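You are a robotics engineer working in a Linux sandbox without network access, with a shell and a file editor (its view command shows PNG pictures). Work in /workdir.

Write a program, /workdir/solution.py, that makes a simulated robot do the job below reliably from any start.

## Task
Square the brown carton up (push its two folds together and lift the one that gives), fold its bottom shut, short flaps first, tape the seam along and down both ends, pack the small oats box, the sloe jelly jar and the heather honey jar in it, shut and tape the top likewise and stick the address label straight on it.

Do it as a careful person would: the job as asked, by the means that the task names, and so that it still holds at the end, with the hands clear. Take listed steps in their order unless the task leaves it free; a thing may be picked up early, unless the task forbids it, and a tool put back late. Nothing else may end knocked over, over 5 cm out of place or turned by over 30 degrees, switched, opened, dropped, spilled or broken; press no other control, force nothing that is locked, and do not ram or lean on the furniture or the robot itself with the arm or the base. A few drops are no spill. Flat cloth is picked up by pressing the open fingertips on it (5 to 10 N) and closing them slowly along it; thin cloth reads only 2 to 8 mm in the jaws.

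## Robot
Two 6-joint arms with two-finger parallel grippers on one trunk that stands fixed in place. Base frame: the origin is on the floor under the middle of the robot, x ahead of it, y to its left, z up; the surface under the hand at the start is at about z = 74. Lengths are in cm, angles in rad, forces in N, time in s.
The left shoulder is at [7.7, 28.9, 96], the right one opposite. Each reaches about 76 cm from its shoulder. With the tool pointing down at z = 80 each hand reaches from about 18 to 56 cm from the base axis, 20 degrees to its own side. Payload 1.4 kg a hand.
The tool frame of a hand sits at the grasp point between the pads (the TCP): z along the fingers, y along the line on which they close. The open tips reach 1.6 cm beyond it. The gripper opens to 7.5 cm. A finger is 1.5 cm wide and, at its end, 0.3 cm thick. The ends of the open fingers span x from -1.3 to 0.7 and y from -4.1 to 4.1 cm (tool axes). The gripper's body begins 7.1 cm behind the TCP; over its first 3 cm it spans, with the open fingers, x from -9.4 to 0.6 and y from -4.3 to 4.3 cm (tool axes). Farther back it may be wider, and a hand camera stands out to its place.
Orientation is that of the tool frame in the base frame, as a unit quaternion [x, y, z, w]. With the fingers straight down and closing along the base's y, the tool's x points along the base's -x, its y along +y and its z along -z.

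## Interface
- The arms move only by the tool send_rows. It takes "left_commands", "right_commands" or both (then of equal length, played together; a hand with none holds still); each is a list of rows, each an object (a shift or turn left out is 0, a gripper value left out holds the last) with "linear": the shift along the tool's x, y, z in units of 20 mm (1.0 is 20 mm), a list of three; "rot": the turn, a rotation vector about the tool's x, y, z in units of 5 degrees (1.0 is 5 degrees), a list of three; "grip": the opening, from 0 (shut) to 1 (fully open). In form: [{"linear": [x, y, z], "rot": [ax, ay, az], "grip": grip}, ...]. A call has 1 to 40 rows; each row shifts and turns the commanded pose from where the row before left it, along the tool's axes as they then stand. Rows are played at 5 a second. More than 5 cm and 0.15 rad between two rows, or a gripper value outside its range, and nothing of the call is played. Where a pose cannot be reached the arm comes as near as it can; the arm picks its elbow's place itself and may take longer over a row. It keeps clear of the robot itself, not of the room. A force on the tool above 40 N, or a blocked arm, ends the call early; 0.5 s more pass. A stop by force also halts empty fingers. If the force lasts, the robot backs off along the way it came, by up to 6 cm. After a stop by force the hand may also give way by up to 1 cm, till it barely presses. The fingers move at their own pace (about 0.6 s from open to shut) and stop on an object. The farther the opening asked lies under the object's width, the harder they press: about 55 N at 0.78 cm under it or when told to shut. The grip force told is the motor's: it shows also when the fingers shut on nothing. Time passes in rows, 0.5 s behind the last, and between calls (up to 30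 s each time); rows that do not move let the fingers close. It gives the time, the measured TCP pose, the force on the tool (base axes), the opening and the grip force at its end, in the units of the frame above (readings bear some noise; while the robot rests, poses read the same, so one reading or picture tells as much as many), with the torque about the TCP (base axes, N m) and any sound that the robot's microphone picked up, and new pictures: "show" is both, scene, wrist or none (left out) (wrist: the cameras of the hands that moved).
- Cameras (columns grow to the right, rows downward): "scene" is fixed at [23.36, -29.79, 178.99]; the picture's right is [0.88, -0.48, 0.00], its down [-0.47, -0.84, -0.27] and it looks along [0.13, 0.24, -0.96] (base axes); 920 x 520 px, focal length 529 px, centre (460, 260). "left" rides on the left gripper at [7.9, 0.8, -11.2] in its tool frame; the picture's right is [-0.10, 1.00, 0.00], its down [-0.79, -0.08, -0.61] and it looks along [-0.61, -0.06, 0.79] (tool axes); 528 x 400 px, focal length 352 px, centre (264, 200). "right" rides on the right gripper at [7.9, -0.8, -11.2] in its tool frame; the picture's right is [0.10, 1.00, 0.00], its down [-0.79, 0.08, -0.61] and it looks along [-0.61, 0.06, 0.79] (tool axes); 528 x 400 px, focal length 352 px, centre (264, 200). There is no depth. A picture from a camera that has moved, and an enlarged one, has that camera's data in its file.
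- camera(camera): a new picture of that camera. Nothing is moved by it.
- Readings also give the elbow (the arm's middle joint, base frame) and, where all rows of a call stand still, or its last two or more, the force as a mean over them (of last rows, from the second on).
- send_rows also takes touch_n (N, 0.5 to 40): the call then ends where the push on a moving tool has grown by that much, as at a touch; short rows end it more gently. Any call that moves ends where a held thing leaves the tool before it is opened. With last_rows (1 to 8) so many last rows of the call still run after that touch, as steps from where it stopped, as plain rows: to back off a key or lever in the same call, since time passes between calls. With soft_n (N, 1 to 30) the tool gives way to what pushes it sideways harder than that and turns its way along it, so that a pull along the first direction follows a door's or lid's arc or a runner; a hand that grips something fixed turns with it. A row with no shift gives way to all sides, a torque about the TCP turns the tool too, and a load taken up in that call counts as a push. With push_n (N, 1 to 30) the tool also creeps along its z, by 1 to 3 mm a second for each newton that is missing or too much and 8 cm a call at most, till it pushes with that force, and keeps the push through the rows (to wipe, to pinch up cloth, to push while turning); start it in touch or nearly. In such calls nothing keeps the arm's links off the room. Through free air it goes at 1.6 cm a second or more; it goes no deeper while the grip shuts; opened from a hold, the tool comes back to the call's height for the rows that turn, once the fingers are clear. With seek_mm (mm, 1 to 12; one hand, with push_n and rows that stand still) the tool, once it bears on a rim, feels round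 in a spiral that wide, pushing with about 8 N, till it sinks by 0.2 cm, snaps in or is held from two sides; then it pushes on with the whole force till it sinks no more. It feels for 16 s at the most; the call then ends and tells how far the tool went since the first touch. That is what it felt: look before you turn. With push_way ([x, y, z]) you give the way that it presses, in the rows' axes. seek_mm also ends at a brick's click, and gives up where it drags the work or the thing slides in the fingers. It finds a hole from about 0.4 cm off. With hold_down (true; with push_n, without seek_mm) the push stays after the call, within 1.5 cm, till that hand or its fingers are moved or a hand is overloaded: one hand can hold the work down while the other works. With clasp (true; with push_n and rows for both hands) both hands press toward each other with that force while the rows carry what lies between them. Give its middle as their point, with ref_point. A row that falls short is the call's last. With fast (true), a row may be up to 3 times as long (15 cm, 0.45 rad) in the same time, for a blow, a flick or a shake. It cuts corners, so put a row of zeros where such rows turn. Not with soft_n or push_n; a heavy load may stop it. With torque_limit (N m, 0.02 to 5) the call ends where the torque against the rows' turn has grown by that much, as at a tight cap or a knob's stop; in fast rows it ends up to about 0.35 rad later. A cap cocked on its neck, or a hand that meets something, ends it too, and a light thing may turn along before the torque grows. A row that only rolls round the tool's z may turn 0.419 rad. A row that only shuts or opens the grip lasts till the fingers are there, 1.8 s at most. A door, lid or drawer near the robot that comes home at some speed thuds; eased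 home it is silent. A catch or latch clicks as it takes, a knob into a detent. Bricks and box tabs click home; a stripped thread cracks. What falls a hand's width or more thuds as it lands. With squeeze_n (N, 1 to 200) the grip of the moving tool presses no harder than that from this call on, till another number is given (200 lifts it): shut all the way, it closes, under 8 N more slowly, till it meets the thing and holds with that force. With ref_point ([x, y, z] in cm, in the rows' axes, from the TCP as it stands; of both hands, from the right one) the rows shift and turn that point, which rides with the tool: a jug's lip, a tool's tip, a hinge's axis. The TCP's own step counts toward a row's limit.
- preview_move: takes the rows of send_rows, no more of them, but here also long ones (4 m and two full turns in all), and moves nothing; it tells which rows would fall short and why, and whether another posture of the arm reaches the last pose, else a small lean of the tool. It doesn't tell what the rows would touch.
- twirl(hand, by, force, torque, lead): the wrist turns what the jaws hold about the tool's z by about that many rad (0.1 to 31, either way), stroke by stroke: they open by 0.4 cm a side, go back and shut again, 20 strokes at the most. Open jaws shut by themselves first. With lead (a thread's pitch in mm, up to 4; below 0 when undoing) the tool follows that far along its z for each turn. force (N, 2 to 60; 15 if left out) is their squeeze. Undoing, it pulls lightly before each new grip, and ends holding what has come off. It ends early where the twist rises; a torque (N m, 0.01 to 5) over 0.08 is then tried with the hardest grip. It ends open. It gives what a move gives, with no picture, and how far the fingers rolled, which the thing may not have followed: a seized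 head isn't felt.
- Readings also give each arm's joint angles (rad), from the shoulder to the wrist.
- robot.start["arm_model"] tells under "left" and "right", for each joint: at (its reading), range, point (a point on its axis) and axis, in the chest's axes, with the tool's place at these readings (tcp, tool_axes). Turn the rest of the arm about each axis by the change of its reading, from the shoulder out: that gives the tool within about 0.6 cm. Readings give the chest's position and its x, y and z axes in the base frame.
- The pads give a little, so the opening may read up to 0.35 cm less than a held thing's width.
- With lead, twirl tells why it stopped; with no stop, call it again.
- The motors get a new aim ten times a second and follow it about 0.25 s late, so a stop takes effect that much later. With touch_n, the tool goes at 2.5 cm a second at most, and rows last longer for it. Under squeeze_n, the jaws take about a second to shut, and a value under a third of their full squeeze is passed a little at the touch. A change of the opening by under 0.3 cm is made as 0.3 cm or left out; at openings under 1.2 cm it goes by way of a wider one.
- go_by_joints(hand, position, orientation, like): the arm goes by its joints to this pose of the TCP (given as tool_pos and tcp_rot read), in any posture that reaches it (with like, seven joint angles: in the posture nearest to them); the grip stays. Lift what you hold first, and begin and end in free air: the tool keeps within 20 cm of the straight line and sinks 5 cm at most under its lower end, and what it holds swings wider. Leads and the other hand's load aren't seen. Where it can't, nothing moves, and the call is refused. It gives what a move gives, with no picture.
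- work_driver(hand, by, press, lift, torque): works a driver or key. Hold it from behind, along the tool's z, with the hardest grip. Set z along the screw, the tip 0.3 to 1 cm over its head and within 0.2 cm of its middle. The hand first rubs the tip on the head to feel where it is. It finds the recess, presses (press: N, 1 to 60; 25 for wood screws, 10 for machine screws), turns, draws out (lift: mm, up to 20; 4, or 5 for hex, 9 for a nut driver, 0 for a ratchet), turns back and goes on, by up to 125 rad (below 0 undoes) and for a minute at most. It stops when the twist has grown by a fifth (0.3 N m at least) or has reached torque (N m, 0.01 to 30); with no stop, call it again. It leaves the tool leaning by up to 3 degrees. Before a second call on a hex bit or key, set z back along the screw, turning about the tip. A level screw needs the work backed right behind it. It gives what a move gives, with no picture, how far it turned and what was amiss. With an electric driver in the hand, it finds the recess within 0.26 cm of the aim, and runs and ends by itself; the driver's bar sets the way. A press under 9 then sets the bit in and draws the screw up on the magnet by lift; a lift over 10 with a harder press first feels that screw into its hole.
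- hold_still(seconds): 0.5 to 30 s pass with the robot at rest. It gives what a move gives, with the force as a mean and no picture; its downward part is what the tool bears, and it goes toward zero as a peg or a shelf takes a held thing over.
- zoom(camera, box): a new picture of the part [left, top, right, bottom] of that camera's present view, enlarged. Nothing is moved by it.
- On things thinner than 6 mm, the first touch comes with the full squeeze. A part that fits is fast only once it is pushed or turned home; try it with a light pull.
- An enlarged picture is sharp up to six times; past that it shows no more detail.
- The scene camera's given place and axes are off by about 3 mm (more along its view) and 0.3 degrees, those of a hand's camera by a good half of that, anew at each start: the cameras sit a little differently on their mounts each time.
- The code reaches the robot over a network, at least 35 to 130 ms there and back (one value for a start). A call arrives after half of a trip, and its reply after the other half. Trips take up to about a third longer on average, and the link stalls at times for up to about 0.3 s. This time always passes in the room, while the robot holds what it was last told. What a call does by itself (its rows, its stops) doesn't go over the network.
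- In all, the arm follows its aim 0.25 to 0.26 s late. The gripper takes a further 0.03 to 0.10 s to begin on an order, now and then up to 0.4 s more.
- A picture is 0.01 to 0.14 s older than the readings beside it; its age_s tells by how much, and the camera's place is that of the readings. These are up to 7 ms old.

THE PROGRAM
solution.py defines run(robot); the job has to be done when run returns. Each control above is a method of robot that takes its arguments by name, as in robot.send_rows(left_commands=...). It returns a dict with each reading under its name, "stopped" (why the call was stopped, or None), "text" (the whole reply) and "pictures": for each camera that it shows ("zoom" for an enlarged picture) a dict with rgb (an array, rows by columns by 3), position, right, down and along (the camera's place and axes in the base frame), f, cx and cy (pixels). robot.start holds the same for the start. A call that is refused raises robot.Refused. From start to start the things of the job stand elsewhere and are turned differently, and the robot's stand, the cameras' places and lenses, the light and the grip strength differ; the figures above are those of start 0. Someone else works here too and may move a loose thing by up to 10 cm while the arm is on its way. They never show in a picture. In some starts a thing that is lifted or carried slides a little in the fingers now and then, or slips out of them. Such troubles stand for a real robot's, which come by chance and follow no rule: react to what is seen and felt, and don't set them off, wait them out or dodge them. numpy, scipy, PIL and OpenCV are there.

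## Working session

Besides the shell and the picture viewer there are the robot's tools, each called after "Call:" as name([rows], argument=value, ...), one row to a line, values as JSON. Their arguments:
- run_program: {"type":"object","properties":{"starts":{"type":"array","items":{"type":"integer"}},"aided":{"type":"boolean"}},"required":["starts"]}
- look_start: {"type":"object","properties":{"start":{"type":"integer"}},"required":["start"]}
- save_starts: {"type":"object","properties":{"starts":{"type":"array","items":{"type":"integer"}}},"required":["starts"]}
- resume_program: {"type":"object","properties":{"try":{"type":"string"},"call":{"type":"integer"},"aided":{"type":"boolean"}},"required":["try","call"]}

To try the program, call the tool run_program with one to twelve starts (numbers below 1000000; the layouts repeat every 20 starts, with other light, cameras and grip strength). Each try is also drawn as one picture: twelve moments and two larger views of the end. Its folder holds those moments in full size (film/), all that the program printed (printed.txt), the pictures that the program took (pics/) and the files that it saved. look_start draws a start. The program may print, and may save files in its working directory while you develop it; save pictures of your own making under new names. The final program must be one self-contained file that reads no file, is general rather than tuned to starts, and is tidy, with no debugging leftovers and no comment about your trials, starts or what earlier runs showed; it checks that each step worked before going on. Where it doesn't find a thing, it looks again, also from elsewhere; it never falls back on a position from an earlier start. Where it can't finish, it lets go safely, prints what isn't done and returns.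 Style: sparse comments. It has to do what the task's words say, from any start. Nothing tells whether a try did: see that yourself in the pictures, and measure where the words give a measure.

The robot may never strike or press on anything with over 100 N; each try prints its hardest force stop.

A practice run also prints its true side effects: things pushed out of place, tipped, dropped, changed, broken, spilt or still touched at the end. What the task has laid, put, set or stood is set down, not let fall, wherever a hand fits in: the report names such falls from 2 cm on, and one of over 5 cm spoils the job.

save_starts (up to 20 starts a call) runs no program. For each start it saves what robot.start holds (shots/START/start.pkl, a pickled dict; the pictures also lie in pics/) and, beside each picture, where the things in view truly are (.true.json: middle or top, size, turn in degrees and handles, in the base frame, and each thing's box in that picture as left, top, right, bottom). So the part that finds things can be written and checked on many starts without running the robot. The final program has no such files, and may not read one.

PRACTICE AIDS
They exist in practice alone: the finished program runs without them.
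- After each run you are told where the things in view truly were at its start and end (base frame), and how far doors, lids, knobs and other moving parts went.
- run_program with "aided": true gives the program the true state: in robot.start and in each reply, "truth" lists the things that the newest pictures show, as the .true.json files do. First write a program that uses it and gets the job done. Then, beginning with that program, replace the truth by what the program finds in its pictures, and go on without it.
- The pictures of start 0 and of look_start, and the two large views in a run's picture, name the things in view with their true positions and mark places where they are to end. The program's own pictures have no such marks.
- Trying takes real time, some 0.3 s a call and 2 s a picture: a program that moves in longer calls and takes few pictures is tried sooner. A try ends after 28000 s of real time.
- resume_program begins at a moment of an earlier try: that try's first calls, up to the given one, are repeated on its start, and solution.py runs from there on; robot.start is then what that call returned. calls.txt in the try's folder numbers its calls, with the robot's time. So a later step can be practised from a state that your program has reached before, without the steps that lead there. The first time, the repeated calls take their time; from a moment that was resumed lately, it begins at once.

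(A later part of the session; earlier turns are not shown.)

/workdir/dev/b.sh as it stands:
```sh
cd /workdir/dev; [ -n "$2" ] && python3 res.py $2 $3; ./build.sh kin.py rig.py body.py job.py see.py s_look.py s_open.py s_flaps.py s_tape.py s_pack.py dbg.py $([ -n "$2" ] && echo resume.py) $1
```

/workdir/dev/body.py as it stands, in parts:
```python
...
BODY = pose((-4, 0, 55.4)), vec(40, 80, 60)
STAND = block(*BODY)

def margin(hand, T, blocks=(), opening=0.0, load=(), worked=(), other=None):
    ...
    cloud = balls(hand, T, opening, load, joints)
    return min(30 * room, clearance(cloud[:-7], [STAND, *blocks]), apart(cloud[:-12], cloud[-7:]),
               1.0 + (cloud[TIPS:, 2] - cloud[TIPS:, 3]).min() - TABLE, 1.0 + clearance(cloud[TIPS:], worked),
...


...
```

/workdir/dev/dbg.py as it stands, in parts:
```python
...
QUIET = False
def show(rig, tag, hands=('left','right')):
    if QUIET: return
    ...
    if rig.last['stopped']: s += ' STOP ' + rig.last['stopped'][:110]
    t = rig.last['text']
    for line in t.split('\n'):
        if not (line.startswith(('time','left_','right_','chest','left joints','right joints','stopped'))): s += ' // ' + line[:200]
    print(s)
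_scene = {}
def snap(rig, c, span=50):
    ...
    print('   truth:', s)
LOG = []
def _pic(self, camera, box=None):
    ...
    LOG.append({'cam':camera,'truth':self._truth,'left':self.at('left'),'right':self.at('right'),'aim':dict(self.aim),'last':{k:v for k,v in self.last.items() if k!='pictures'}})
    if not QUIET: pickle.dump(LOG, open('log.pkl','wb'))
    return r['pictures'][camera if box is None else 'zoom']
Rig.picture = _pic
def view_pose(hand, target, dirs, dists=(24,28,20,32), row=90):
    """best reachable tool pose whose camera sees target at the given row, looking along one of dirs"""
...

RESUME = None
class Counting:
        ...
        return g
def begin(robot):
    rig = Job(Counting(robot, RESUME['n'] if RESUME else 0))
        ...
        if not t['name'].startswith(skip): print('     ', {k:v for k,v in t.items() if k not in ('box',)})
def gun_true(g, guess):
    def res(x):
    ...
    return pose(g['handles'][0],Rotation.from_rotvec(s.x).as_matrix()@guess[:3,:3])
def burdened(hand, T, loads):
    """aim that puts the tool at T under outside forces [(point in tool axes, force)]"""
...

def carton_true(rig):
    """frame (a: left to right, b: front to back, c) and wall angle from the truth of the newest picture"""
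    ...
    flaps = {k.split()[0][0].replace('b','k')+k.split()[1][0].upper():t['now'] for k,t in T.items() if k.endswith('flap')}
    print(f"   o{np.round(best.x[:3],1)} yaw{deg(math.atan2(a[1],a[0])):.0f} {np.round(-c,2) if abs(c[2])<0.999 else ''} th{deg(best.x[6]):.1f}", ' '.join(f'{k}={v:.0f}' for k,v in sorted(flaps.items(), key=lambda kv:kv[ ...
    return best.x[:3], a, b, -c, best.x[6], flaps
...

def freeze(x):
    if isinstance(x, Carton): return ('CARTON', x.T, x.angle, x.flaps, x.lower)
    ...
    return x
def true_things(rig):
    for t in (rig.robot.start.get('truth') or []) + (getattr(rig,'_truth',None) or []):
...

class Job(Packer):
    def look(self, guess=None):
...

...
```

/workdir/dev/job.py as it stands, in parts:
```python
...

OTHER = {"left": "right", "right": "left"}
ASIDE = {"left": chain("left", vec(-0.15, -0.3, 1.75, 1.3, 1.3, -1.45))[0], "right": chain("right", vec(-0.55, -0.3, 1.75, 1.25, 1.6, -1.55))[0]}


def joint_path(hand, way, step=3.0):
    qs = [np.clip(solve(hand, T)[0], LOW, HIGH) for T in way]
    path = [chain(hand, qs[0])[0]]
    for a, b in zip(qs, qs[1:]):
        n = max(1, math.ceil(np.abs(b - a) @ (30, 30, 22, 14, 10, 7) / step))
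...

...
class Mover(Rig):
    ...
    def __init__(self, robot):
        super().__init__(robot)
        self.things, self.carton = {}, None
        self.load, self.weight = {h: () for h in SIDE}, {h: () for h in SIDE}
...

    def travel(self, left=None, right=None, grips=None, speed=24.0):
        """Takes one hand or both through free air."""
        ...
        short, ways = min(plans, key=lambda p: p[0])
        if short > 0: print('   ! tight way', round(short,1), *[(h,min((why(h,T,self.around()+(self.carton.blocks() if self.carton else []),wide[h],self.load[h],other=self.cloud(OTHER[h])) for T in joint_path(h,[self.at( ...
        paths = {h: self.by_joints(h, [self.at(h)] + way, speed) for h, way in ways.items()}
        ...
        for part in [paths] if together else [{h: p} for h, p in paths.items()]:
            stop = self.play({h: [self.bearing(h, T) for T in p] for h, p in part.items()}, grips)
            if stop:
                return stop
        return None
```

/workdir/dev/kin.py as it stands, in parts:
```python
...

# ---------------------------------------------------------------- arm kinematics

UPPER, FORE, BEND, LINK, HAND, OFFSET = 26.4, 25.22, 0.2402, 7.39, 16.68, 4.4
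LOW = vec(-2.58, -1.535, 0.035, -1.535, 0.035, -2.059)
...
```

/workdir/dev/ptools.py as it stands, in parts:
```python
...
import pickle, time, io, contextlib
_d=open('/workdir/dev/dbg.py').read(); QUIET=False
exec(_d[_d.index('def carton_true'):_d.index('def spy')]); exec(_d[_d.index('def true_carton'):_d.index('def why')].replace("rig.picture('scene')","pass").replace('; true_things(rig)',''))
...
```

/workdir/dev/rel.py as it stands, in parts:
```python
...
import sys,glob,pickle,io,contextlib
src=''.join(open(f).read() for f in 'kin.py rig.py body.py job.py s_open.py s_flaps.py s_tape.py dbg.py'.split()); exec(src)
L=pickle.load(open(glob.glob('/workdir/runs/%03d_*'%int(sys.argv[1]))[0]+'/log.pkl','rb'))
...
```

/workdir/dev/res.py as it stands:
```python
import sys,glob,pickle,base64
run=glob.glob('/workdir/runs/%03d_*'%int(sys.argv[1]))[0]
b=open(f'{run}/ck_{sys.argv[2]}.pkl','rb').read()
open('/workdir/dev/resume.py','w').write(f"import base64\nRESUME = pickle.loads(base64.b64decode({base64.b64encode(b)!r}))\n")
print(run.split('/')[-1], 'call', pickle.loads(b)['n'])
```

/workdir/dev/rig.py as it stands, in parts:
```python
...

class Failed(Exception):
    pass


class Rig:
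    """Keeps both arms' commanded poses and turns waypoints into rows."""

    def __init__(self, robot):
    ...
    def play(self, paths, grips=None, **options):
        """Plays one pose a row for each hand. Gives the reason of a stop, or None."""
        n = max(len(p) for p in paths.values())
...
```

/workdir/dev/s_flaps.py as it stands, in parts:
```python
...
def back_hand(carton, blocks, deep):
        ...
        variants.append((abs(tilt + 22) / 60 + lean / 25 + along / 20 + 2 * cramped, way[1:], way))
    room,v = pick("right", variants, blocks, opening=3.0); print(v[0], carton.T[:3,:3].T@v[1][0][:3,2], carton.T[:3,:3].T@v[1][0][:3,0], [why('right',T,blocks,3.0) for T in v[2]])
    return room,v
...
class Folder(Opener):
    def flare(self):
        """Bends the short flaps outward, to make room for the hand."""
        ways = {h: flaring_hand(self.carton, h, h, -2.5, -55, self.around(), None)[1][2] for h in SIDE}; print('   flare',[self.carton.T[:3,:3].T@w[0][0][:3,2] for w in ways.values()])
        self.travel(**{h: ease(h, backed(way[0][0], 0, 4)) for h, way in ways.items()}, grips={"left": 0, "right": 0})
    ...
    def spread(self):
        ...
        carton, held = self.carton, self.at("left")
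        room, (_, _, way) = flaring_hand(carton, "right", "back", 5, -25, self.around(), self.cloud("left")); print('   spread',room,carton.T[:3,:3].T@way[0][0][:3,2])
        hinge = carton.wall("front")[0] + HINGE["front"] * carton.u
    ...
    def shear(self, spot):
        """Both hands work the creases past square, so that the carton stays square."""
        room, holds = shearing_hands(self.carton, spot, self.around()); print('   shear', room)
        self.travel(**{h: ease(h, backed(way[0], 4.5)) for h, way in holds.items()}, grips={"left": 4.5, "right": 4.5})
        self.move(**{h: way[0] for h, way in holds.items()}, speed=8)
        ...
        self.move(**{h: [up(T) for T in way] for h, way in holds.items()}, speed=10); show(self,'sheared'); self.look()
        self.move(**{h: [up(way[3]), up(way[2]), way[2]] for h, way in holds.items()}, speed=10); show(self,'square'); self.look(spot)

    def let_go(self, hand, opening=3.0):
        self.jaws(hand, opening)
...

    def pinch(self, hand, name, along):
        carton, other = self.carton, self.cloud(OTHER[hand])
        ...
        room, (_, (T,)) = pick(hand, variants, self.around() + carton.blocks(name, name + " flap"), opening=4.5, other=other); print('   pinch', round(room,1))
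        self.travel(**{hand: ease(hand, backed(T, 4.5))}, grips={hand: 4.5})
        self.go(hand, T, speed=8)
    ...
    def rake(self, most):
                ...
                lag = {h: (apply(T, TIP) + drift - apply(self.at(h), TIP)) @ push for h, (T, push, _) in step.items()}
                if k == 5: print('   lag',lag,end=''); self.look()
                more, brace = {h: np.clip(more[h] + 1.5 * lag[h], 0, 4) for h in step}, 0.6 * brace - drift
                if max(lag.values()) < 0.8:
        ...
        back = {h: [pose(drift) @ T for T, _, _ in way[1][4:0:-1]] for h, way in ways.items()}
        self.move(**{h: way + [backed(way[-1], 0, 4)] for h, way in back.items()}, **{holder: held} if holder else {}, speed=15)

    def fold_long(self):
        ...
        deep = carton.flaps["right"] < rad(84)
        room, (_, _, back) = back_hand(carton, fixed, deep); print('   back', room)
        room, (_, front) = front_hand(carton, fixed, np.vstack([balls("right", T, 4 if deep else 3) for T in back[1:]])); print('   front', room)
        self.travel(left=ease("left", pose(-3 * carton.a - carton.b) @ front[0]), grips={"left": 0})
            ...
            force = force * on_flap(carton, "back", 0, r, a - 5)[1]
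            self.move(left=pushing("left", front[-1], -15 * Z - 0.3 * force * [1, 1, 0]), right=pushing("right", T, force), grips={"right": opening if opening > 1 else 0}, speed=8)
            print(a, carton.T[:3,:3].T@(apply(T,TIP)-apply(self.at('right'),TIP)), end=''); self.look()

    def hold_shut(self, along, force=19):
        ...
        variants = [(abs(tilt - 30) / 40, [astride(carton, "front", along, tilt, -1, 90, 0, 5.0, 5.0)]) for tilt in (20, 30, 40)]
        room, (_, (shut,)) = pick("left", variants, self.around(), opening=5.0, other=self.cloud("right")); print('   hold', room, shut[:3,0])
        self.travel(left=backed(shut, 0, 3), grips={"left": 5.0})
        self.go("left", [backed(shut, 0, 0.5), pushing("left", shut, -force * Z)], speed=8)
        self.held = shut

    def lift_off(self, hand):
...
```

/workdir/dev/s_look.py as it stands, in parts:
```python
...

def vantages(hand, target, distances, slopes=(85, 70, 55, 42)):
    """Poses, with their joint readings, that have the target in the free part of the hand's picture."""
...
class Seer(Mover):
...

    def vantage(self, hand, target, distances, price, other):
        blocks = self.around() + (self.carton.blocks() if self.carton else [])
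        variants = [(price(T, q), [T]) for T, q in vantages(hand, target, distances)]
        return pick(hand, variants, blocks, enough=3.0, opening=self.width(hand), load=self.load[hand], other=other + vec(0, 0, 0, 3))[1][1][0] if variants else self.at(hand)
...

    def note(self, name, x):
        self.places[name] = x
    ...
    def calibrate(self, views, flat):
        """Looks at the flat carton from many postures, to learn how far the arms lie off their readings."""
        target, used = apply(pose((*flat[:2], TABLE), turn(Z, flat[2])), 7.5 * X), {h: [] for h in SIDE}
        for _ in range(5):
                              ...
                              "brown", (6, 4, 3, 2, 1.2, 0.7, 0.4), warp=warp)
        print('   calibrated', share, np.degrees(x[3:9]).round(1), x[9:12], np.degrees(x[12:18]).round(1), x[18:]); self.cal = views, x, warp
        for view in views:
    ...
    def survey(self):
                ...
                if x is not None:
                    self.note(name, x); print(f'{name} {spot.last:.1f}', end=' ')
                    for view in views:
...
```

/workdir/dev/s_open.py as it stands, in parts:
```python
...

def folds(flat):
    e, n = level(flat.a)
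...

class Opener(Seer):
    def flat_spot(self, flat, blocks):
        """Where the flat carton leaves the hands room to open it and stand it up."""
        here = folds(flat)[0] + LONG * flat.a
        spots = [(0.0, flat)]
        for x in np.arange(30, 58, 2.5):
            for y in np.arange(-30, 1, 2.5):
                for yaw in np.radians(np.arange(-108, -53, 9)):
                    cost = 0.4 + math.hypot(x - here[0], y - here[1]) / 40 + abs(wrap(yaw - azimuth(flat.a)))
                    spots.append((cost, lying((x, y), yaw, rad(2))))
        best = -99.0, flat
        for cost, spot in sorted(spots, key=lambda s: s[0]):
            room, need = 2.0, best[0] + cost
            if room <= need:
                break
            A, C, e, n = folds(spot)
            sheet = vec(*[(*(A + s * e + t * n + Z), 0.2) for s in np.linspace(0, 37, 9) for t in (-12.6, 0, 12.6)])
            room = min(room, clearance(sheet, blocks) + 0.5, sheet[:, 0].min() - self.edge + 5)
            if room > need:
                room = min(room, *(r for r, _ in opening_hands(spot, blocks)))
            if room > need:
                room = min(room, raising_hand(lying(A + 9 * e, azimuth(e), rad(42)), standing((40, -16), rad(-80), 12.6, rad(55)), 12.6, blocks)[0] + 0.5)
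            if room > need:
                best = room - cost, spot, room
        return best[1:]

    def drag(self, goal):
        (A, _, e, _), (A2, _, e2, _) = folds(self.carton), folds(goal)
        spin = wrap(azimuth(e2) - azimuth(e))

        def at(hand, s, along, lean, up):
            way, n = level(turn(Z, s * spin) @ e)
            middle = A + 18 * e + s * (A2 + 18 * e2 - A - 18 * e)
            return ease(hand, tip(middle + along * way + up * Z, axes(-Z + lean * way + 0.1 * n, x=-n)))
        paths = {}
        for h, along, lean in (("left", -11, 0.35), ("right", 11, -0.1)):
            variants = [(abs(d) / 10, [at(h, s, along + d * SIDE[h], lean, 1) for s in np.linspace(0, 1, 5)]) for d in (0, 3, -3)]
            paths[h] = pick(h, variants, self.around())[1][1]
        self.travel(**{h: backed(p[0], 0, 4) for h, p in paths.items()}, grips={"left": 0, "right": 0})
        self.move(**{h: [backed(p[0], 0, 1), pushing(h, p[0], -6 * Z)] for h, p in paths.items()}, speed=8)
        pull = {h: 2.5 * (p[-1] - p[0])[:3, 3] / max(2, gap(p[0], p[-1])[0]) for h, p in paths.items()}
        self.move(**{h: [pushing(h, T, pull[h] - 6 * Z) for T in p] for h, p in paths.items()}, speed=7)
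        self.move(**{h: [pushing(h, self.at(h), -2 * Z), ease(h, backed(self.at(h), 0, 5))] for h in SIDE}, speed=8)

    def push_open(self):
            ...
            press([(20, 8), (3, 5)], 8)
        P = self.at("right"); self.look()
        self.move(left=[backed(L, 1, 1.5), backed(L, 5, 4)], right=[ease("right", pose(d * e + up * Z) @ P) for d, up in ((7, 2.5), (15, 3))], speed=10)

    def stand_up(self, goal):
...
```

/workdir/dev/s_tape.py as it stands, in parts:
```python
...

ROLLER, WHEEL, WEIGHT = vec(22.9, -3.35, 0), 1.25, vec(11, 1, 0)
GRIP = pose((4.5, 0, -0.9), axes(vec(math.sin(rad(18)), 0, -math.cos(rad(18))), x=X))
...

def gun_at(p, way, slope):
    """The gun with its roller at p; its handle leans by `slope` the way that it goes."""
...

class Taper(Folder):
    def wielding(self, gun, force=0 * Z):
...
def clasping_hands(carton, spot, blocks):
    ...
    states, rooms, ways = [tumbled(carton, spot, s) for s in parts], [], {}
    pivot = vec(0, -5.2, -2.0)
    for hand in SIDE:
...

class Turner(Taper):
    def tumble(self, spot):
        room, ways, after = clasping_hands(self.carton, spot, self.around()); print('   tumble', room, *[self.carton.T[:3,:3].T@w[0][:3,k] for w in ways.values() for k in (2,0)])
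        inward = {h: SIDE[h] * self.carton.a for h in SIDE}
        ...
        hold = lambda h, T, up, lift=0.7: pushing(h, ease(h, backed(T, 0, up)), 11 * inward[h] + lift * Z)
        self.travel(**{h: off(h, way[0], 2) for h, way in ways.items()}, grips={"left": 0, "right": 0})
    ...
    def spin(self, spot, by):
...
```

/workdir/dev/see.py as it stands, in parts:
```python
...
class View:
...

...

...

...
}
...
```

Call:
run_program(starts=[27,32,38], aided=true)

```text
start 27: the program ran to its end; ended at 50 s after 25 calls; force stops 0; side effects: none; picture: runs/089_start27/film.png
truly, at the start (base frame, cm): brown carton middle [38.3, -16.7, 74.2], turned -110.0 degrees; small oats box middle [46.3, 27.3, 75.8], turned 80.0 degrees; brown carton inside top [34.1, -15.2, 81.8], turned -110.0 degrees; sloe jelly jar middle [28.2, 15.1, 77.1], turned -118.0 degrees; heather honey jar middle [23.0, 27.1, 77.1], turned 69.0 degrees; address label middle [45.1, 9.6, 81.5], turned -124.0 degrees; brown carton left bottom flap middle [31.5, -10.5, 74.8], turned to 0.0 degrees (shut 90.0, open 0.0); brown carton front bottom flap middle [29.9, -13.7, 74.2], turned to 0.0 degrees (shut 90.0, open 0.0); brown carton left wall middle [39.5, -13.4, 74.8], turned to 2.0 degrees (shut 90.0, open 0.0); brown carton back bottom flap middle [24.8, -27.8, 75.1], turned to 0.0 degrees (shut 90.0, open 0.0); brown carton left top flap middle [47.5, -16.3, 74.8], turned to 0.0 degrees (shut 90.0, open 0.0); brown carton back wall middle [33.2, -30.8, 75.1], turned to 178.0 degrees (shut 90.0, open 0.0); brown carton front top flap middle [46.6, -19.7, 74.2], turned to 0.0 degrees (shut 90.0, open 0.0); label feeder middle [47.3, 8.1, 77.7], turned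 -124.0 degrees; brown carton back top flap middle [41.6, -33.8, 75.1], turned to 0.0 degrees (shut 90.0, open 0.0)
truly, at the end (base frame, cm): brown carton middle [38.3, -16.7, 74.2], turned -110.0 degrees; small oats box middle [46.3, 27.3, 75.8], turned 80.0 degrees; brown carton inside top [34.1, -15.2, 81.8], turned -110.0 degrees; heather honey jar middle [23.0, 27.1, 77.1], turned 69.0 degrees; address label middle [45.1, 9.6, 81.5], turned -124.0 degrees; brown carton back bottom flap middle [24.8, -27.8, 75.1], turned to 0.0 degrees (shut 90.0, open 0.0); brown carton left bottom flap middle [31.5, -10.5, 74.8], turned to 0.0 degrees (shut 90.0, open 0.0); brown carton back wall middle [33.2, -30.8, 75.1], turned to 178.0 degrees (shut 90.0, open 0.0); brown carton front bottom flap middle [29.9, -13.7, 74.2], turned to 0.0 degrees (shut 90.0, open 0.0); brown carton left wall middle [39.5, -13.4, 74.8], turned to 2.0 degrees (shut 90.0, open 0.0); label feeder middle [47.3, 8.1, 77.7], turned -124.0 degrees; brown carton back top flap middle [41.6, -33.8, 75.1], turned to 0.0 degrees (shut 90.0, open 0.0); brown carton front top flap middle [46.6, -19.7, 74.2], turned to 0.0 degrees (shut 90.0, open 0.0); brown carton left top flap middle [47.5, -16.3, 74.8], turned to 0.0 degrees (shut 90.0, open 0.0); red tape gun middle [43.5, -52.5, 76.9], turned 24.0 degrees
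truly, parts that move: brown carton left bottom flap turns from 90 (shut) to 0 (open) degrees: 0 at the start, 0 to 0 on the way, 0 at the end; brown carton front bottom flap turns from 90 (shut) to 0 (open) degrees: 0 at the start, 0 to 0 on the way, 0 at the end; brown carton left wall turns from 90 (shut) to 0 (open) degrees: 2 at the start, 2 to 2 on the way, 2 at the end; brown carton back bottom flap turns from 90 (shut) to 0 (open) degrees: 0 at the start, 0 to 0 on the way, 0 at the end; brown carton left top flap turns from 90 (shut) to 0 (open) degrees: 0 at the start, 0 to 0 on the way, 0 at the end; brown carton back wall turns from 90 (shut) to 0 (open) degrees: 178 at the start, 178 to 178 on the way, 178 at the end; brown carton front top flap turns from 90 (shut) to 0 (open) degrees: 0 at the start, 0 to 0 on the way, 0 at the end; brown carton back top flap turns from 90 (shut) to 0 (open) degrees: 0 at the start, 0 to 0 on the way, 0 at the end
   calibrated 0.67112046 [-0.   0.4 -0.6 -1.1 -0.4 -0.4] [-0.27  0.11 -0.36] [-0.1 -0.2 -0.9 -2.9  0.9  0.9] [-0.53  0.51 -0.23]
leaflet 0.4 label 0.6 gun 0.3 oats 0.4 sloe 0.4 honey 0.5 edge 18.5 45.0 t 49.8
label(-0.5,-0.3,0) gun(-0.4,0.1,-1) oats(-0.4,-0.0,-1) sloe(-0.4,-0.3,-0) honey(-0.4,-0.4,-0) flat(-0.4,-0.2,1)
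sloe s[-0.4 -0.3] l[0.1 0.6]
gun s[-0.2  0.1] r[-0.6 -0.6] l[-1.3 -0.5] l[-0.2 -0.2] l[-0.4  0.2] l[-0.6  0.6] l[-0.7  0.6] l[-0.4  0.1]

start 32: the program ran to its end; ended at 33 s after 23 calls; force stops 0; side effects: none; picture: runs/089_start32/film.png
truly, at the start (base frame, cm): brown carton middle [49.4, -14.4, 74.2], turned -58.0 degrees; small oats box middle [70.7, 4.4, 75.8], turned -80.0 degrees; brown carton inside top [45.6, -16.7, 81.8], turned -58.0 degrees; sloe jelly jar middle [41.1, 7.0, 77.1], turned 58.0 degrees; heather honey jar middle [41.6, 19.0, 77.1], turned 121.0 degrees; address label middle [55.5, 17.2, 81.5], turned -78.0 degrees; brown carton left bottom flap middle [40.4, -15.9, 74.8], turned to 0.0 degrees (shut 90.0, open 0.0); brown carton front bottom flap middle [41.9, -19.0, 74.2], turned to 0.0 degrees (shut 90.0, open 0.0); brown carton left wall middle [47.6, -11.4, 74.8], turned to 2.0 degrees (shut 90.0, open 0.0); brown carton left top flap middle [54.8, -6.9, 74.8], turned to 0.0 degrees (shut 90.0, open 0.0); brown carton back bottom flap middle [49.8, -31.8, 75.1], turned to 0.0 degrees (shut 90.0, open 0.0); brown carton front top flap middle [57.0, -9.7, 74.2], turned to 0.0 degrees (shut 90.0, open 0.0); label feeder middle [58.0, 17.8, 77.7], turned -78.0 degrees; brown carton back wall middle [57.3, -27.1, 75.1], turned to 178.0 degrees (shut 90.0, open 0.0); brown carton back top flap middle [64.9, -22.4, 75.1], turned to 0.0 degrees (shut 90.0, open 0.0)
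truly, at the end (base frame, cm): brown carton middle [49.4, -14.4, 74.2], turned -58.0 degrees; small oats box middle [70.7, 4.4, 75.8], turned -80.0 degrees; brown carton inside top [45.6, -16.7, 81.8], turned -58.0 degrees; sloe jelly jar middle [41.1, 7.0, 77.1], turned 58.0 degrees; heather honey jar middle [41.6, 19.0, 77.1], turned 121.0 degrees; address label middle [55.5, 17.2, 81.5], turned -78.0 degrees; brown carton left bottom flap middle [40.4, -15.9, 74.8], turned to 0.0 degrees (shut 90.0, open 0.0); brown carton front bottom flap middle [41.9, -19.0, 74.2], turned to 0.0 degrees (shut 90.0, open 0.0); brown carton left wall middle [47.6, -11.4, 74.8], turned to 2.0 degrees (shut 90.0, open 0.0); brown carton back bottom flap middle [49.8, -31.8, 75.1], turned to 0.0 degrees (shut 90.0, open 0.0); brown carton back wall middle [57.3, -27.1, 75.1], turned to 178.0 degrees (shut 90.0, open 0.0); brown carton left top flap middle [54.8, -6.9, 74.8], turned to 0.0 degrees (shut 90.0, open 0.0); brown carton front top flap middle [57.0, -9.7, 74.2], turned to 0.0 degrees (shut 90.0, open 0.0); brown carton back top flap middle [64.9, -22.4, 75.1], turned to 0.0 degrees (shut 90.0, open 0.0); label feeder middle [58.0, 17.8, 77.7], turned -78.0 degrees
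truly, parts that move: brown carton left bottom flap turns from 90 (shut) to 0 (open) degrees: 0 at the start, 0 to 0 on the way, 0 at the end; brown carton front bottom flap turns from 90 (shut) to 0 (open) degrees: 0 at the start, 0 to 0 on the way, 0 at the end; brown carton left wall turns from 90 (shut) to 0 (open) degrees: 2 at the start, 2 to 2 on the way, 2 at the end; brown carton left top flap turns from 90 (shut) to 0 (open) degrees: 0 at the start, 0 to 0 on the way, 0 at the end; brown carton back bottom flap turns from 90 (shut) to 0 (open) degrees: 0 at the start, 0 to 0 on the way, 0 at the end; brown carton front top flap turns from 90 (shut) to 0 (open) degrees: 0 at the start, 0 to 0 on the way, 0 at the end; brown carton back wall turns from 90 (shut) to 0 (open) degrees: 178 at the start, 178 to 178 on the way, 178 at the end; brown carton back top flap turns from 90 (shut) to 0 (open) degrees: 0 at the start, 0 to 0 on the way, 0 at the end
   calibrated 0.6497988 [ 0.3 -0.1 -0.3 -1.8 -1.  -0.3] [-0.31 -0.07  0.06] [-0.4  0.7 -0.   1.4  0.3 -0.5] [-0.09 -0.67 -0.13]
leaflet 0.4 label 0.5 gun 0.5 oats 0.3 sloe 0.6 honey 0.6 edge 33.5 40.0 t 32.7
label(-0.4,-0.4,-0) gun(-0.5,-0.6,1) oats(-0.3,-0.4,-0) sloe(-0.4,-0.3,-0) honey(-0.4,-0.2,0) flat(-0.4,-0.3,0)
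sloe s[-0.4 -0.4] l[-0.6  0.2] s[-0.4 -0.3]
gun s[-0.5 -0.6] r[-1.1 -0.9] l[-0.2 -0.8] s[-0.5 -0.7] l[-0.1 -0.2]

start 38: the program ran to its end; ended at 53 s after 24 calls; force stops 0; side effects: none; picture: runs/089_start38/film.png
truly, at the start (base frame, cm): brown carton middle [35.8, -14.1, 74.2], turned -90.0 degrees; small oats box middle [36.4, 14.4, 75.8], turned -87.0 degrees; brown carton inside top [31.3, -14.1, 81.8], turned -90.0 degrees; sloe jelly jar middle [28.1, 10.5, 77.1], turned -88.0 degrees; address label middle [51.6, 17.3, 81.5], turned -62.0 degrees; brown carton left bottom flap middle [27.3, -10.6, 74.8], turned to 0.0 degrees (shut 90.0, open 0.0); brown carton front bottom flap middle [26.9, -14.1, 74.2], turned to 0.0 degrees (shut 90.0, open 0.0); brown carton left wall middle [35.8, -10.6, 74.8], turned to 2.0 degrees (shut 90.0, open 0.0); brown carton back bottom flap middle [27.0, -29.1, 75.1], turned to 0.0 degrees (shut 90.0, open 0.0); brown carton back wall middle [35.9, -29.1, 75.1], turned to 178.0 degrees (shut 90.0, open 0.0); brown carton left top flap middle [44.3, -10.6, 74.8], turned to 0.0 degrees (shut 90.0, open 0.0); brown carton front top flap middle [44.7, -14.1, 74.2], turned to 0.0 degrees (shut 90.0, open 0.0); brown carton right bottom flap middle [27.4, -32.6, 74.4], turned to -0.0 degrees (shut 90.0, open 0.0); label feeder middle [53.9, 18.5, 77.7], turned -62.0 degrees; brown carton right wall middle [35.9, -32.6, 74.4], turned to 2.0 degrees (shut 90.0, open 0.0); brown carton back top flap middle [44.7, -29.1, 75.1], turned to 0.0 degrees (shut 90.0, open 0.0)
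truly, at the end (base frame, cm): small oats box middle [36.4, 14.4, 75.8], turned -87.0 degrees; brown carton inside top [31.3, -14.1, 81.8], turned -90.0 degrees; sloe jelly jar middle [28.1, 10.5, 77.1], turned -88.0 degrees; brown carton left bottom flap middle [27.3, -10.6, 74.8], turned to 0.0 degrees (shut 90.0, open 0.0); brown carton back wall middle [35.9, -29.1, 75.1], turned to 178.0 degrees (shut 90.0, open 0.0); brown carton back top flap middle [44.7, -29.1, 75.1], turned to 0.0 degrees (shut 90.0, open 0.0); brown carton left wall middle [35.8, -10.6, 74.8], turned to 2.0 degrees (shut 90.0, open 0.0); brown carton right wall middle [35.9, -32.6, 74.4], turned to 2.0 degrees (shut 90.0, open 0.0); brown carton back bottom flap middle [27.0, -29.1, 75.1], turned to 0.0 degrees (shut 90.0, open 0.0); brown carton front bottom flap middle [26.9, -14.1, 74.2], turned to 0.0 degrees (shut 90.0, open 0.0); brown carton front top flap middle [44.7, -14.1, 74.2], turned to 0.0 degrees (shut 90.0, open 0.0); brown carton left top flap middle [44.3, -10.6, 74.8], turned to 0.0 degrees (shut 90.0, open 0.0); brown carton right top flap middle [44.4, -32.6, 74.4], turned to -0.0 degrees (shut 90.0, open 0.0); brown carton right bottom flap middle [27.4, -32.6, 74.4], turned to -0.0 degrees (shut 90.0, open 0.0); carton leaflet middle [68.9, -29.4, 87.3], turned -89.0 degrees; red tape gun middle [40.3, -56.8, 76.9], turned 19.0 degrees
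truly, parts that move: brown carton left bottom flap turns from 90 (shut) to 0 (open) degrees: 0 at the start, 0 to 0 on the way, 0 at the end; brown carton front bottom flap turns from 90 (shut) to 0 (open) degrees: 0 at the start, 0 to 0 on the way, 0 at the end; brown carton left wall turns from 90 (shut) to 0 (open) degrees: 2 at the start, 2 to 2 on the way, 2 at the end; brown carton back bottom flap turns from 90 (shut) to 0 (open) degrees: 0 at the start, 0 to 0 on the way, 0 at the end; brown carton back wall turns from 90 (shut) to 0 (open) degrees: 178 at the start, 178 to 178 on the way, 178 at the end; brown carton left top flap turns from 90 (shut) to 0 (open) degrees: 0 at the start, 0 to 0 on the way, 0 at the end; brown carton front top flap turns from 90 (shut) to 0 (open) degrees: 0 at the start, 0 to 0 on the way, 0 at the end; brown carton right bottom flap turns from 90 (shut) to 0 (open) degrees: -0 at the start, -0 to -0 on the way, -0 at the end
   ! stop at 34.5 stopped in row 16 (right hand): the arm was blocked (forearm on the robot's body); the commanded pose is now the measured one 
   calibrated 0.70852536 [-0.3  0.5 -0.1  0.9 -1.  -1.9] [ 0.45  0.99 -0.12] [ 0.1 -0.2  0.2 -0.9  0.2 -6.5] [ 0.49  0.36 -0.35]
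leaflet 0.3 label 0.4 gun 0.4 oats 0.5 sloe 0.5 honey 0.3 edge 19.0 46.0 t 52.7
label(-0.1,0.7,-1) gun(0.2,0.1,1) oats(0.2,0.7,-2) sloe(0.3,0.6,0) honey(0.3,0.6,0) flat(0.1,0.3,1)
sloe s[0.3 0.5] l[0.2 0.8] r[0.1 0.1]
gun s[0.1 0.1] r[ 0.2 -0.1] l[0.1 0.1] l[0.3 0.5] s[0.2 0.1] l[-0.   0.9]
```

```bash
cd /workdir/dev; ls ../runs/089_start38/film; python3 - <<'E'
exec(open('/workdir/dev/ptools.py').read())
L=pickle.load(open('/workdir/runs/089_start38/log.pkl','rb'))
for l in L[1::2]:
    q=np.delete(l['last']['right_joint angles'],2); print(l['last']['time'],q,*[j.round(0) for j in chain('right',q)[1][1:3]],l['right'][:3,3])
fs=sorted(glob.glob('/workdir/runs/089_start38/film/*'))
grid([np.array(Image.open(f).convert('RGB')) for f in (fs[3],fs[7],fs[-1])],3,560)
E
```

```text
00_0s.png
01_7s.png
02_7s.png
03_7s.png
04_15s.png
05_20s.png
06_20s.png
07_31s.png
08_44s.png
09_51s.png
10_51s.png
11_53s.png
6.5 [-1.46  0.72  1.41  1.31  0.64  1.59] [  8. -49. 116.] [ 11. -73. 108.] [ 26.15 -67.51  94.73]
14.5 [0.25 0.32 1.81 1.03 1.56 0.36] [ 16. -27. 121.] [ 39. -22. 113.] [ 34.07 -20.95  89.24]
19.7 [-0.59 -0.46  2.6   0.85  0.88  1.64] [ -2. -25. 120.] [ 18. -38. 111.] [ 27.83 -27.73  94.28]
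34.5 [ 1.92 -0.33  2.04  1.42  2.37 -1.36] [  8. -36. 121.] [ -0. -12. 124.] [ 14.   -8.2 107.6]
44.5 [-0.62 -0.43  2.21  1.25  1.1  -1.84] [ -1. -25. 120.] [ 19. -39. 121.] [ 24.55 -38.53  96.85]
50.8 [-0.51  0.44  1.76  1.35  0.95  1.02] [ 18. -36. 120.] [ 38. -48. 110.] [ 35.77 -31.95  94.12]
52.7 [-0.06  0.19  1.62  1.41  1.25  1.61] [ 13. -30. 122.] [ 38. -32. 122.] [ 37.35 -22.36 100.24]
52.7 [-0.06  0.19  1.62  1.41  1.25  1.61] [ 13. -30. 122.] [ 38. -32. 122.] [ 37.35 -22.36 100.24]
```

View /workdir/pics/z.jpg

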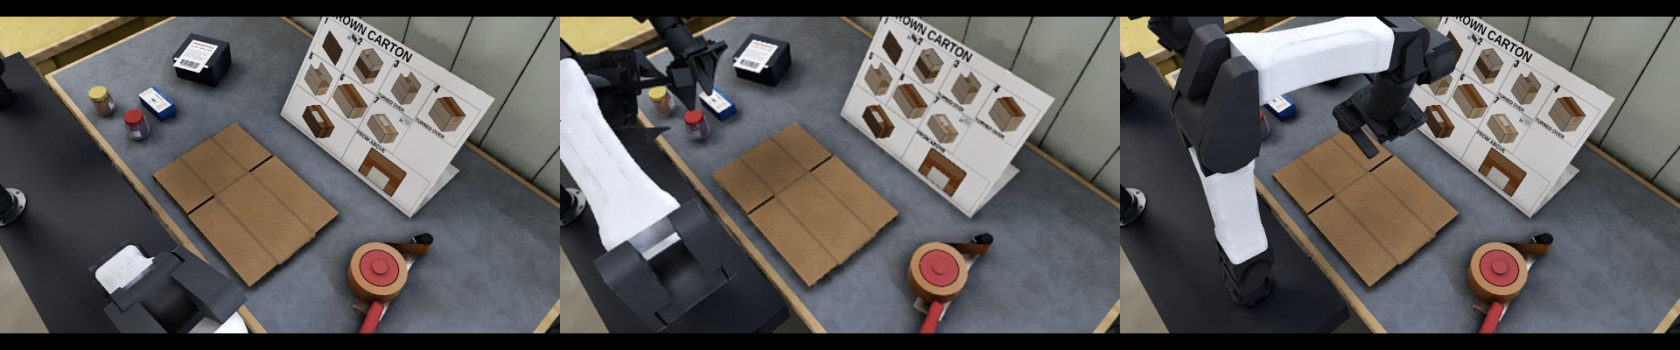

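```bash
cd /workdir/runs; cat */printed.txt | grep -o "stop at.*\|STOP.*" | sed -E 's/stop at [0-9.]+ //; s/STOP //; s/[0-9.]+/N/g' | cut -c1-230 | sort | uniq -c | sort -rn | head -14; cat */printed.txt | grep -o "heard[^]]*" | sed -E 's/[0-9.]+/N/g' | cut -c1-100 | sort | uniq -c | sort -rn | head -6
cd ../dev; cat > t5.py <<'E'
exec(open('/workdir/dev/pt2.py').read()); s=open('s_tape.py').read(); exec(s[:s.index('class Taper')])
for n in range(20):
    tr=truths(survey(n)[0])
    if 'gun' not in tr: continue
    x=tr['gun']; G=pose((*x[:2],76.9),turn(Z,x[2]))
    print(n,next((k for k in range(0,60,2) if solve('right',pose(R=np.eye(3))@(G@GRIP)@pose(R=(G@GRIP)[:3,:3].T@turn(Z,rad(k))@(G@GRIP)[:3,:3]))[1]>0.03),None),end='; ')
E
python3 t5.py
```

```text
     35 out of reach []
     20 out of reach ['stops so far: N']
      7 stopped in row N (left hand): the arm was blocked (hand on something outside); the commanded pose is now the measured one 
      5 stopped in row N (left hand): the arm was blocked (hand on the other arm); the commanded pose is now the measured one 
      3 stopped in row N (right hand): the held thing left the tool; the commanded pose is now the measured one 
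      2 stopped in row N (left hand): the force on the tool passed its limit at N N (the readings are from after the stop); the commanded pose is now the measured one 
      2 stopped in row N (left hand): the arm was blocked (forearm on the other arm); the commanded pose is now the measured one 
      2 out of reach ['the right forearm leant on something, up to N N']
      2 out of reach ['stops so far: N, the hardest at N N']
      1 stopped in row N (right hand): the force on the tool passed its limit at N N (the readings are from after th // stops so far: N, the hardest at N N
      1 stopped in row N (right hand): the arm was blocked; the commanded pose is now the measured one 
      1 stopped in row N (right hand): the arm was blocked (hand on something outside); the commanded pose is now the measured one 
      1 stopped in row N (right hand): the arm was blocked (hand on something outside); the commanded pose is now the  // stops so far: N
      1 stopped in row N (right hand): the arm was blocked (forearm on the robot's body); the commanded pose is now the measured one 
      6 heard: rip, rip'
      6 heard: rip'
      5 heard: snap'
      5 heard: rip, rip, rip'
      1 heard: thud'
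      1 heard: snap
0 20; 1 20; 2 0; 3 0; 4 0; 5 0; 6 0; 7 0; 9 0; 10 0; 11 18; 13 0; 14 12; 15 0; 17 0; 18 0; 19 4; 
```

```bash
cd /workdir/dev; python3 - <<'E'
import re
def sub(f,*pairs):
    s=open(f).read()
    for a,b in pairs:
        assert a in s,(f,a)
        s=s.replace(a,b)
    open(f,'w').write(s)
open('ed.py','w').write('''def sub(f,*pairs):
    s=open('/workdir/dev/'+f).read()
    for a,b in pairs:
        assert a in s,(f,a)
        s=s.replace(a,b)
    open('/workdir/dev/'+f,'w').write(s)
def cut(f,a,b,new):
    s=open('/workdir/dev/'+f).read(); i=s.index(a); j=s.index(b,i+1) if b else len(s)
    open('/workdir/dev/'+f,'w').write(s[:i]+new+s[j:])
''')
exec(open('ed.py').read())
sub('rig.py',('''class Failed(Exception):
    pass
''','''class Failed(Exception):
    """The job can't be finished."""


class Amiss(Exception):
    """A step went wrong and may be tried anew."""
'''),('''            if stop:
                return stop
        return None
''','''            if stop: print('   ! stop', self.last['time'], str(stop)[:110], [l[:150] for l in self.last['text'].split('\\n') if 'reach' in l or 'leant' in l][:1])  #D
            if 'heard' in self.last['text']: print('   ~', [l for l in self.last['text'].split('\\n') if 'heard' in l])  #D
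            if self.last["stopped"]:
                raise Amiss(self.last["stopped"])
            if stop:
                return False
        return True
'''),("Gives the reason of a stop, or None.","Tells whether all were within reach."))
sub('body.py',("STAND = block(*BODY)","STAND, MAST = block(*BODY), block(pose((-3, 0, 120)), (22, 26, 80))"),("[STAND, *blocks]","[STAND, MAST, *blocks]"))
cut('job.py','ASIDE = ','\n\n\ndef joint_path','')
sub('job.py',('"right": "left"}\n\n','"right": "left"}\n'),("    def travel(self, left=None, right=None, grips=None, speed=24.0):","    def travel(self, left=None, right=None, grips=None, speed=24.0, again=True):"),
("other=self.cloud(OTHER[h])) for T in joint_path(h,[self.at(h)]+w)),key=lambda t:float(t.split(':')[1]))) for h,w in ways.items()])","other=self.cloud(OTHER[h])) for T in joint_path(h,[self.at(h)]+w)),key=lambda t:float(t.split(':')[1]))) for h,w in ways.items()])  #D"),
('''            stop = self.play({h: [self.bearing(h, T) for T in p] for h, p in part.items()}, grips)
            if stop:
                return stop
        return None''','''            if not self.play({h: [self.bearing(h, T) for T in p] for h, p in part.items()}, grips):
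                if not again:
                    raise Amiss("a way was out of reach")
                return self.travel(left, right, grips, speed, False)

    def rise(self, by=6.0, hands=SIDE):
        self.move(**{h: self.bearing(h, ease(h, backed(self.at(h), 0, by))) for h in hands}, speed=10)'''))
sub('see.py',('''            if ((points - self.eye) @ self.pic["along"]).min() > 2:
                cv2.fillConvexPoly(self.cover, cv2.convexHull(project(self.pic, points).astype(np.int32)), 0)''',
'''            depth = ((points - self.eye) @ self.pic["along"]).min()
            if depth > 2:
                mask = cv2.fillConvexPoly(np.zeros(self.cover.shape, np.uint8), cv2.convexHull(project(self.pic, points).astype(np.int32)), 1)
                self.cover[(mask > 0) & (self.cover > depth - 3)] = depth - 3'''),
("self.light, self.brown = light, ramp(red + yellow, 0.12, 0.55)","self.light, self.warm, self.brown = light, red + yellow, ramp(red + yellow, 0.12, 0.55)"),
("points[:, 2].mean())","TABLE + points[:, 2].mean())"),
('''def lay(x, parts):
    T = pose((x[0], x[1], 0), turn(Z, x[2]))
    return [(T @ frame, size) for frame, size in parts]''','''def on_table(x):
    return pose((x[0], x[1], TABLE), turn(Z, x[2]))


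def lay(x, parts):
    return [(on_table(x) @ frame, size) for frame, size in parts]'''),("TABLE + 7.5","7.5"),("TABLE + 3.7","3.7"),("TABLE + 2.9","2.9"),("TABLE + 5.5","5.5"),("TABLE + 5.7","5.7"),("TABLE + 1.8","1.8"),("TABLE + 0.45","0.45"),("TABLE + 3.1","3.1"),
("slab((3, 0, TABLE)","slab((3, 0, 0)"),("pose((0, 0, TABLE), turn(Y, rad(20)))","pose(R=turn(Y, rad(20)))"),("    spot.last = best[0]\n","    spot.last = best[0]  #D\n"))
sub('s_look.py',("x[12:18]).round(1), x[18:]); self.cal = views, x, warp","x[12:18]).round(1), x[18:])  #D"),("self.note(name, x); print(f'{name} {spot.last:.1f}', end=' ')","self.note(name, x)"),
("apply(pose((*flat[:2], TABLE), turn(Z, flat[2])), 7.5 * X)","apply(on_table(flat), 7.5 * X)"),
('''    def note(self, name, x):''','''    def park(self, *hands):
        """Takes idle hands out of the way, to where they watch the carton."""
        carton, at = self.carton, {h: self.at(h) for h in SIDE}
        shown, work = carton.cloud()[::3, :3], vec((*carton.o[:2], TABLE + 20, 17))
        for h in hands or SIDE:
            here = solve(h, at[h])[0]
            price = lambda T, q: (5 * hidden(self.scene["position"], shown, balls(h, T)) + 0.2 * np.linalg.norm(q - here) + 0.4 * abs(q[4] - 1.57)
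                                  + max(0, 26 - SIDE[h] * (T[1, 3] - carton.o[1])) / 8)
            at[h] = self.vantage(h, carton.o, (36, 44, 52), price, np.vstack([self.cloud(OTHER[h], at[OTHER[h]]), work]), (62, 48, 35, 24))
        self.travel(**{h: at[h] for h in hands or SIDE})

    def glance(self, *guesses, loose=2.0, **spreads):
        """The likeliest of these guesses at the carton, as seen from where the hands are; None if that is unclear."""
        guesses = guesses or [self.carton]
        self.views = self.views_of(guesses[0].o, 50)
        found = [track(self.views, guess, loose, **spreads) for guess in guesses] if self.views else [(None, 0, 9)]
        carton, share, doubt = max(found, key=lambda f: f[1])
        self.report(carton, [f[1] for f in found], doubt)  #D
        return carton if share > 0.45 and doubt < 0.3 else None

    def look(self, *guesses, hands=SIDE, **spreads):
        """Finds the carton again, if need be from elsewhere and far from where it should be."""
        guesses = guesses or [self.carton]
        found = self.glance(*guesses, **spreads)
        self.carton = found or guesses[0]
        if not found and hands:
            self.park(*hands)
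            found = self.glance(*guesses, **spreads)
        if not found:
            views, starts = [self.view(camera) for camera in ("scene", *SIDE)], []
            for guess in guesses:
                back = inv(on_table((*guess.o[:2], azimuth(guess.a))))
                parts = [(back @ frame, size + 0.6) for frame, size in guess.panels().values()]
                low, high = (f(np.vstack([corners(*part) for part in parts]), 0) for f in (np.min, np.max))
                turns = deg(azimuth(guess.a)) + np.arange(-90, 90, 10)
                for _, x in search(views, "brown", slab((low + high) / 2, high - low), [(o - 25, o + 25) for o in guess.o[:2]], turns):
                    starts += [guess.but(on_table(x + k * Z) @ back @ guess.T) for k in (0, 0.35, -0.35)]
            carton, share, doubt = max((track(views, start, 3.0, **spreads) for start in starts), key=lambda f: f[1])
            print('   wide search', share, doubt)  #D
            found = self.glance(carton, **spreads) or (carton if share > 0.35 else None)
        if not found:
            raise Amiss("the carton is not where or as it should be")
        self.carton = found
        return found

    def approach(self, grips=None, **goals):
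        """Travels to the carton, and makes sure that it still lies as it did."""
        self.travel(**goals, grips=grips)
        before = self.carton
        seen = self.glance(loose=1.0)
        if not seen and self.views and track(self.views, before, 0.3)[1] < 0.2:
            raise Amiss("the carton has been moved")
        if seen and np.abs(seen.cloud() - varied(before, [0, 0, 0, before.angle, *seen.flaps.values()]).cloud()).max() > 2.0:
            raise Amiss("the carton has been moved")

    def find(self, name, hand, near=None):
        """Looks for a thing where it was, and then everywhere. The hand's own camera has the last word."""
        layer, parts = LOOKS[name][:2]
        near = self.places[name] if near is None else near
        target = vec(*near[:2], TABLE + 4)
        for k in range(4):
            if k:
                self.watch({hand: target}, (20 + 8 * k,), target[None], [hand])
            views = self.views_of(target, 40, [hand]) if k < 2 else [self.view(camera) for camera in ("scene", *SIDE)]
            for view in views:
                view.hide([part for other, x in self.places.items() if other != name for part in lay(x, LOOKS[other][3])], 0)
                view.hide([part for part in self.carton.panels().values() if part[0][2, 3] > TABLE + 3], 0)
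            x = spot(views, name, [(c - 14, c + 14) for c in near[:2]] if k < 2 else EVERYWHERE) if views else None
            if x is not None:
                for own in [v for v in views if v.hand == hand and k == 0]:
                    finer, doubt, share = fit([own], lambda x: lay(x, parts), x, (1, 1, 0.1), layer, (1.2, 0.7, 0.4))
                    x = finer if share > 0.4 else x
                self.report_thing(name, x, k)  #D
                return self.note(name, x)
        raise Failed(f"the {name} was not found again")

    def note(self, name, x):'''),
("def vantage(self, hand, target, distances, price, other):","def vantage(self, hand, target, distances, price, other, slopes=(85, 70, 55, 42)):"),("in vantages(hand, target, distances)]","in vantages(hand, target, distances, slopes)]"),("def vantages(hand, target, distances, slopes=(85, 70, 55, 42)):","def vantages(hand, target, distances, slopes):"))

# ---- opening
cut('s_open.py','class Opener',None,'''class Opener(Seer):
    def fixed(self):
        return self.around(*GOODS)

    def site(self, x, y):
        """The nearest place where the carton has room to stand and turn."""
        grid = sorted(itertools.product(np.arange(self.edge + 8.5, 52, 0.5), np.arange(-30, 1, 0.5)), key=lambda p: math.dist(p, (x, y)))
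        return vec(*next((p for p in grid if clearance(vec((*p, TABLE + 6, 15.5), (*p, TABLE + 20, 15.5)), self.fixed()) > 0), grid[0]))

    def flat_spot(self, blocks):
        """Where the flat carton leaves the hands room to open it and stand it up."""
        flat = self.carton
        here, spots = folds(flat)[0] + LONG * flat.a, [(0.0, flat)]
        for x, y, yaw in itertools.product(np.arange(30, 58, 2.5), np.arange(-30, 1, 2.5), np.radians(np.arange(-108, -53, 9))):
            spots.append((0.4 + math.hypot(x - here[0], y - here[1]) / 40 + abs(wrap(yaw - azimuth(flat.a))), lying((x, y), yaw, rad(2))))
        best = -99.0, flat
        for cost, place in sorted(spots, key=lambda s: s[0]):
            room, need = 2.0, best[0] + cost
            if room <= need:
                break
            A, C, e, n = folds(place)
            room = min(room, clearance(place.cloud(), blocks) + 0.5, place.cloud()[:, 0].min() - self.edge + 5)
            if room > need:
                room = min(room, *(r for r, _ in opening_hands(place, blocks)))
            if room > need:
                room = min(room, raising_hand(lying(A + 9 * e, azimuth(e), rad(42)), standing(self.bench, FACING, STILTS, rad(45)), STILTS, blocks)[0] + 0.5)
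            if room > need:
                best = room - cost, place
        print('   flat spot', round(best[0], 1), best[1].wall('front')[0][:2], round(deg(azimuth(best[1].a))), best[1] is flat)  #D
        return best[1]

    def drag(self, goal):
        (A, _, e, _), (A2, _, e2, _) = folds(self.carton), folds(goal)
        spin = wrap(azimuth(e2) - azimuth(e))

        def at(hand, s, along, lean, up):
            way, n = level(turn(Z, s * spin) @ e)
            middle = A + 18 * e + s * (A2 + 18 * e2 - A - 18 * e)
            return ease(hand, tip(middle + along * way + up * Z, axes(-Z + lean * way + 0.1 * n, x=-n)))
        paths = {}
        for h, along, lean in (("left", -11, 0.35), ("right", 11, -0.1)):
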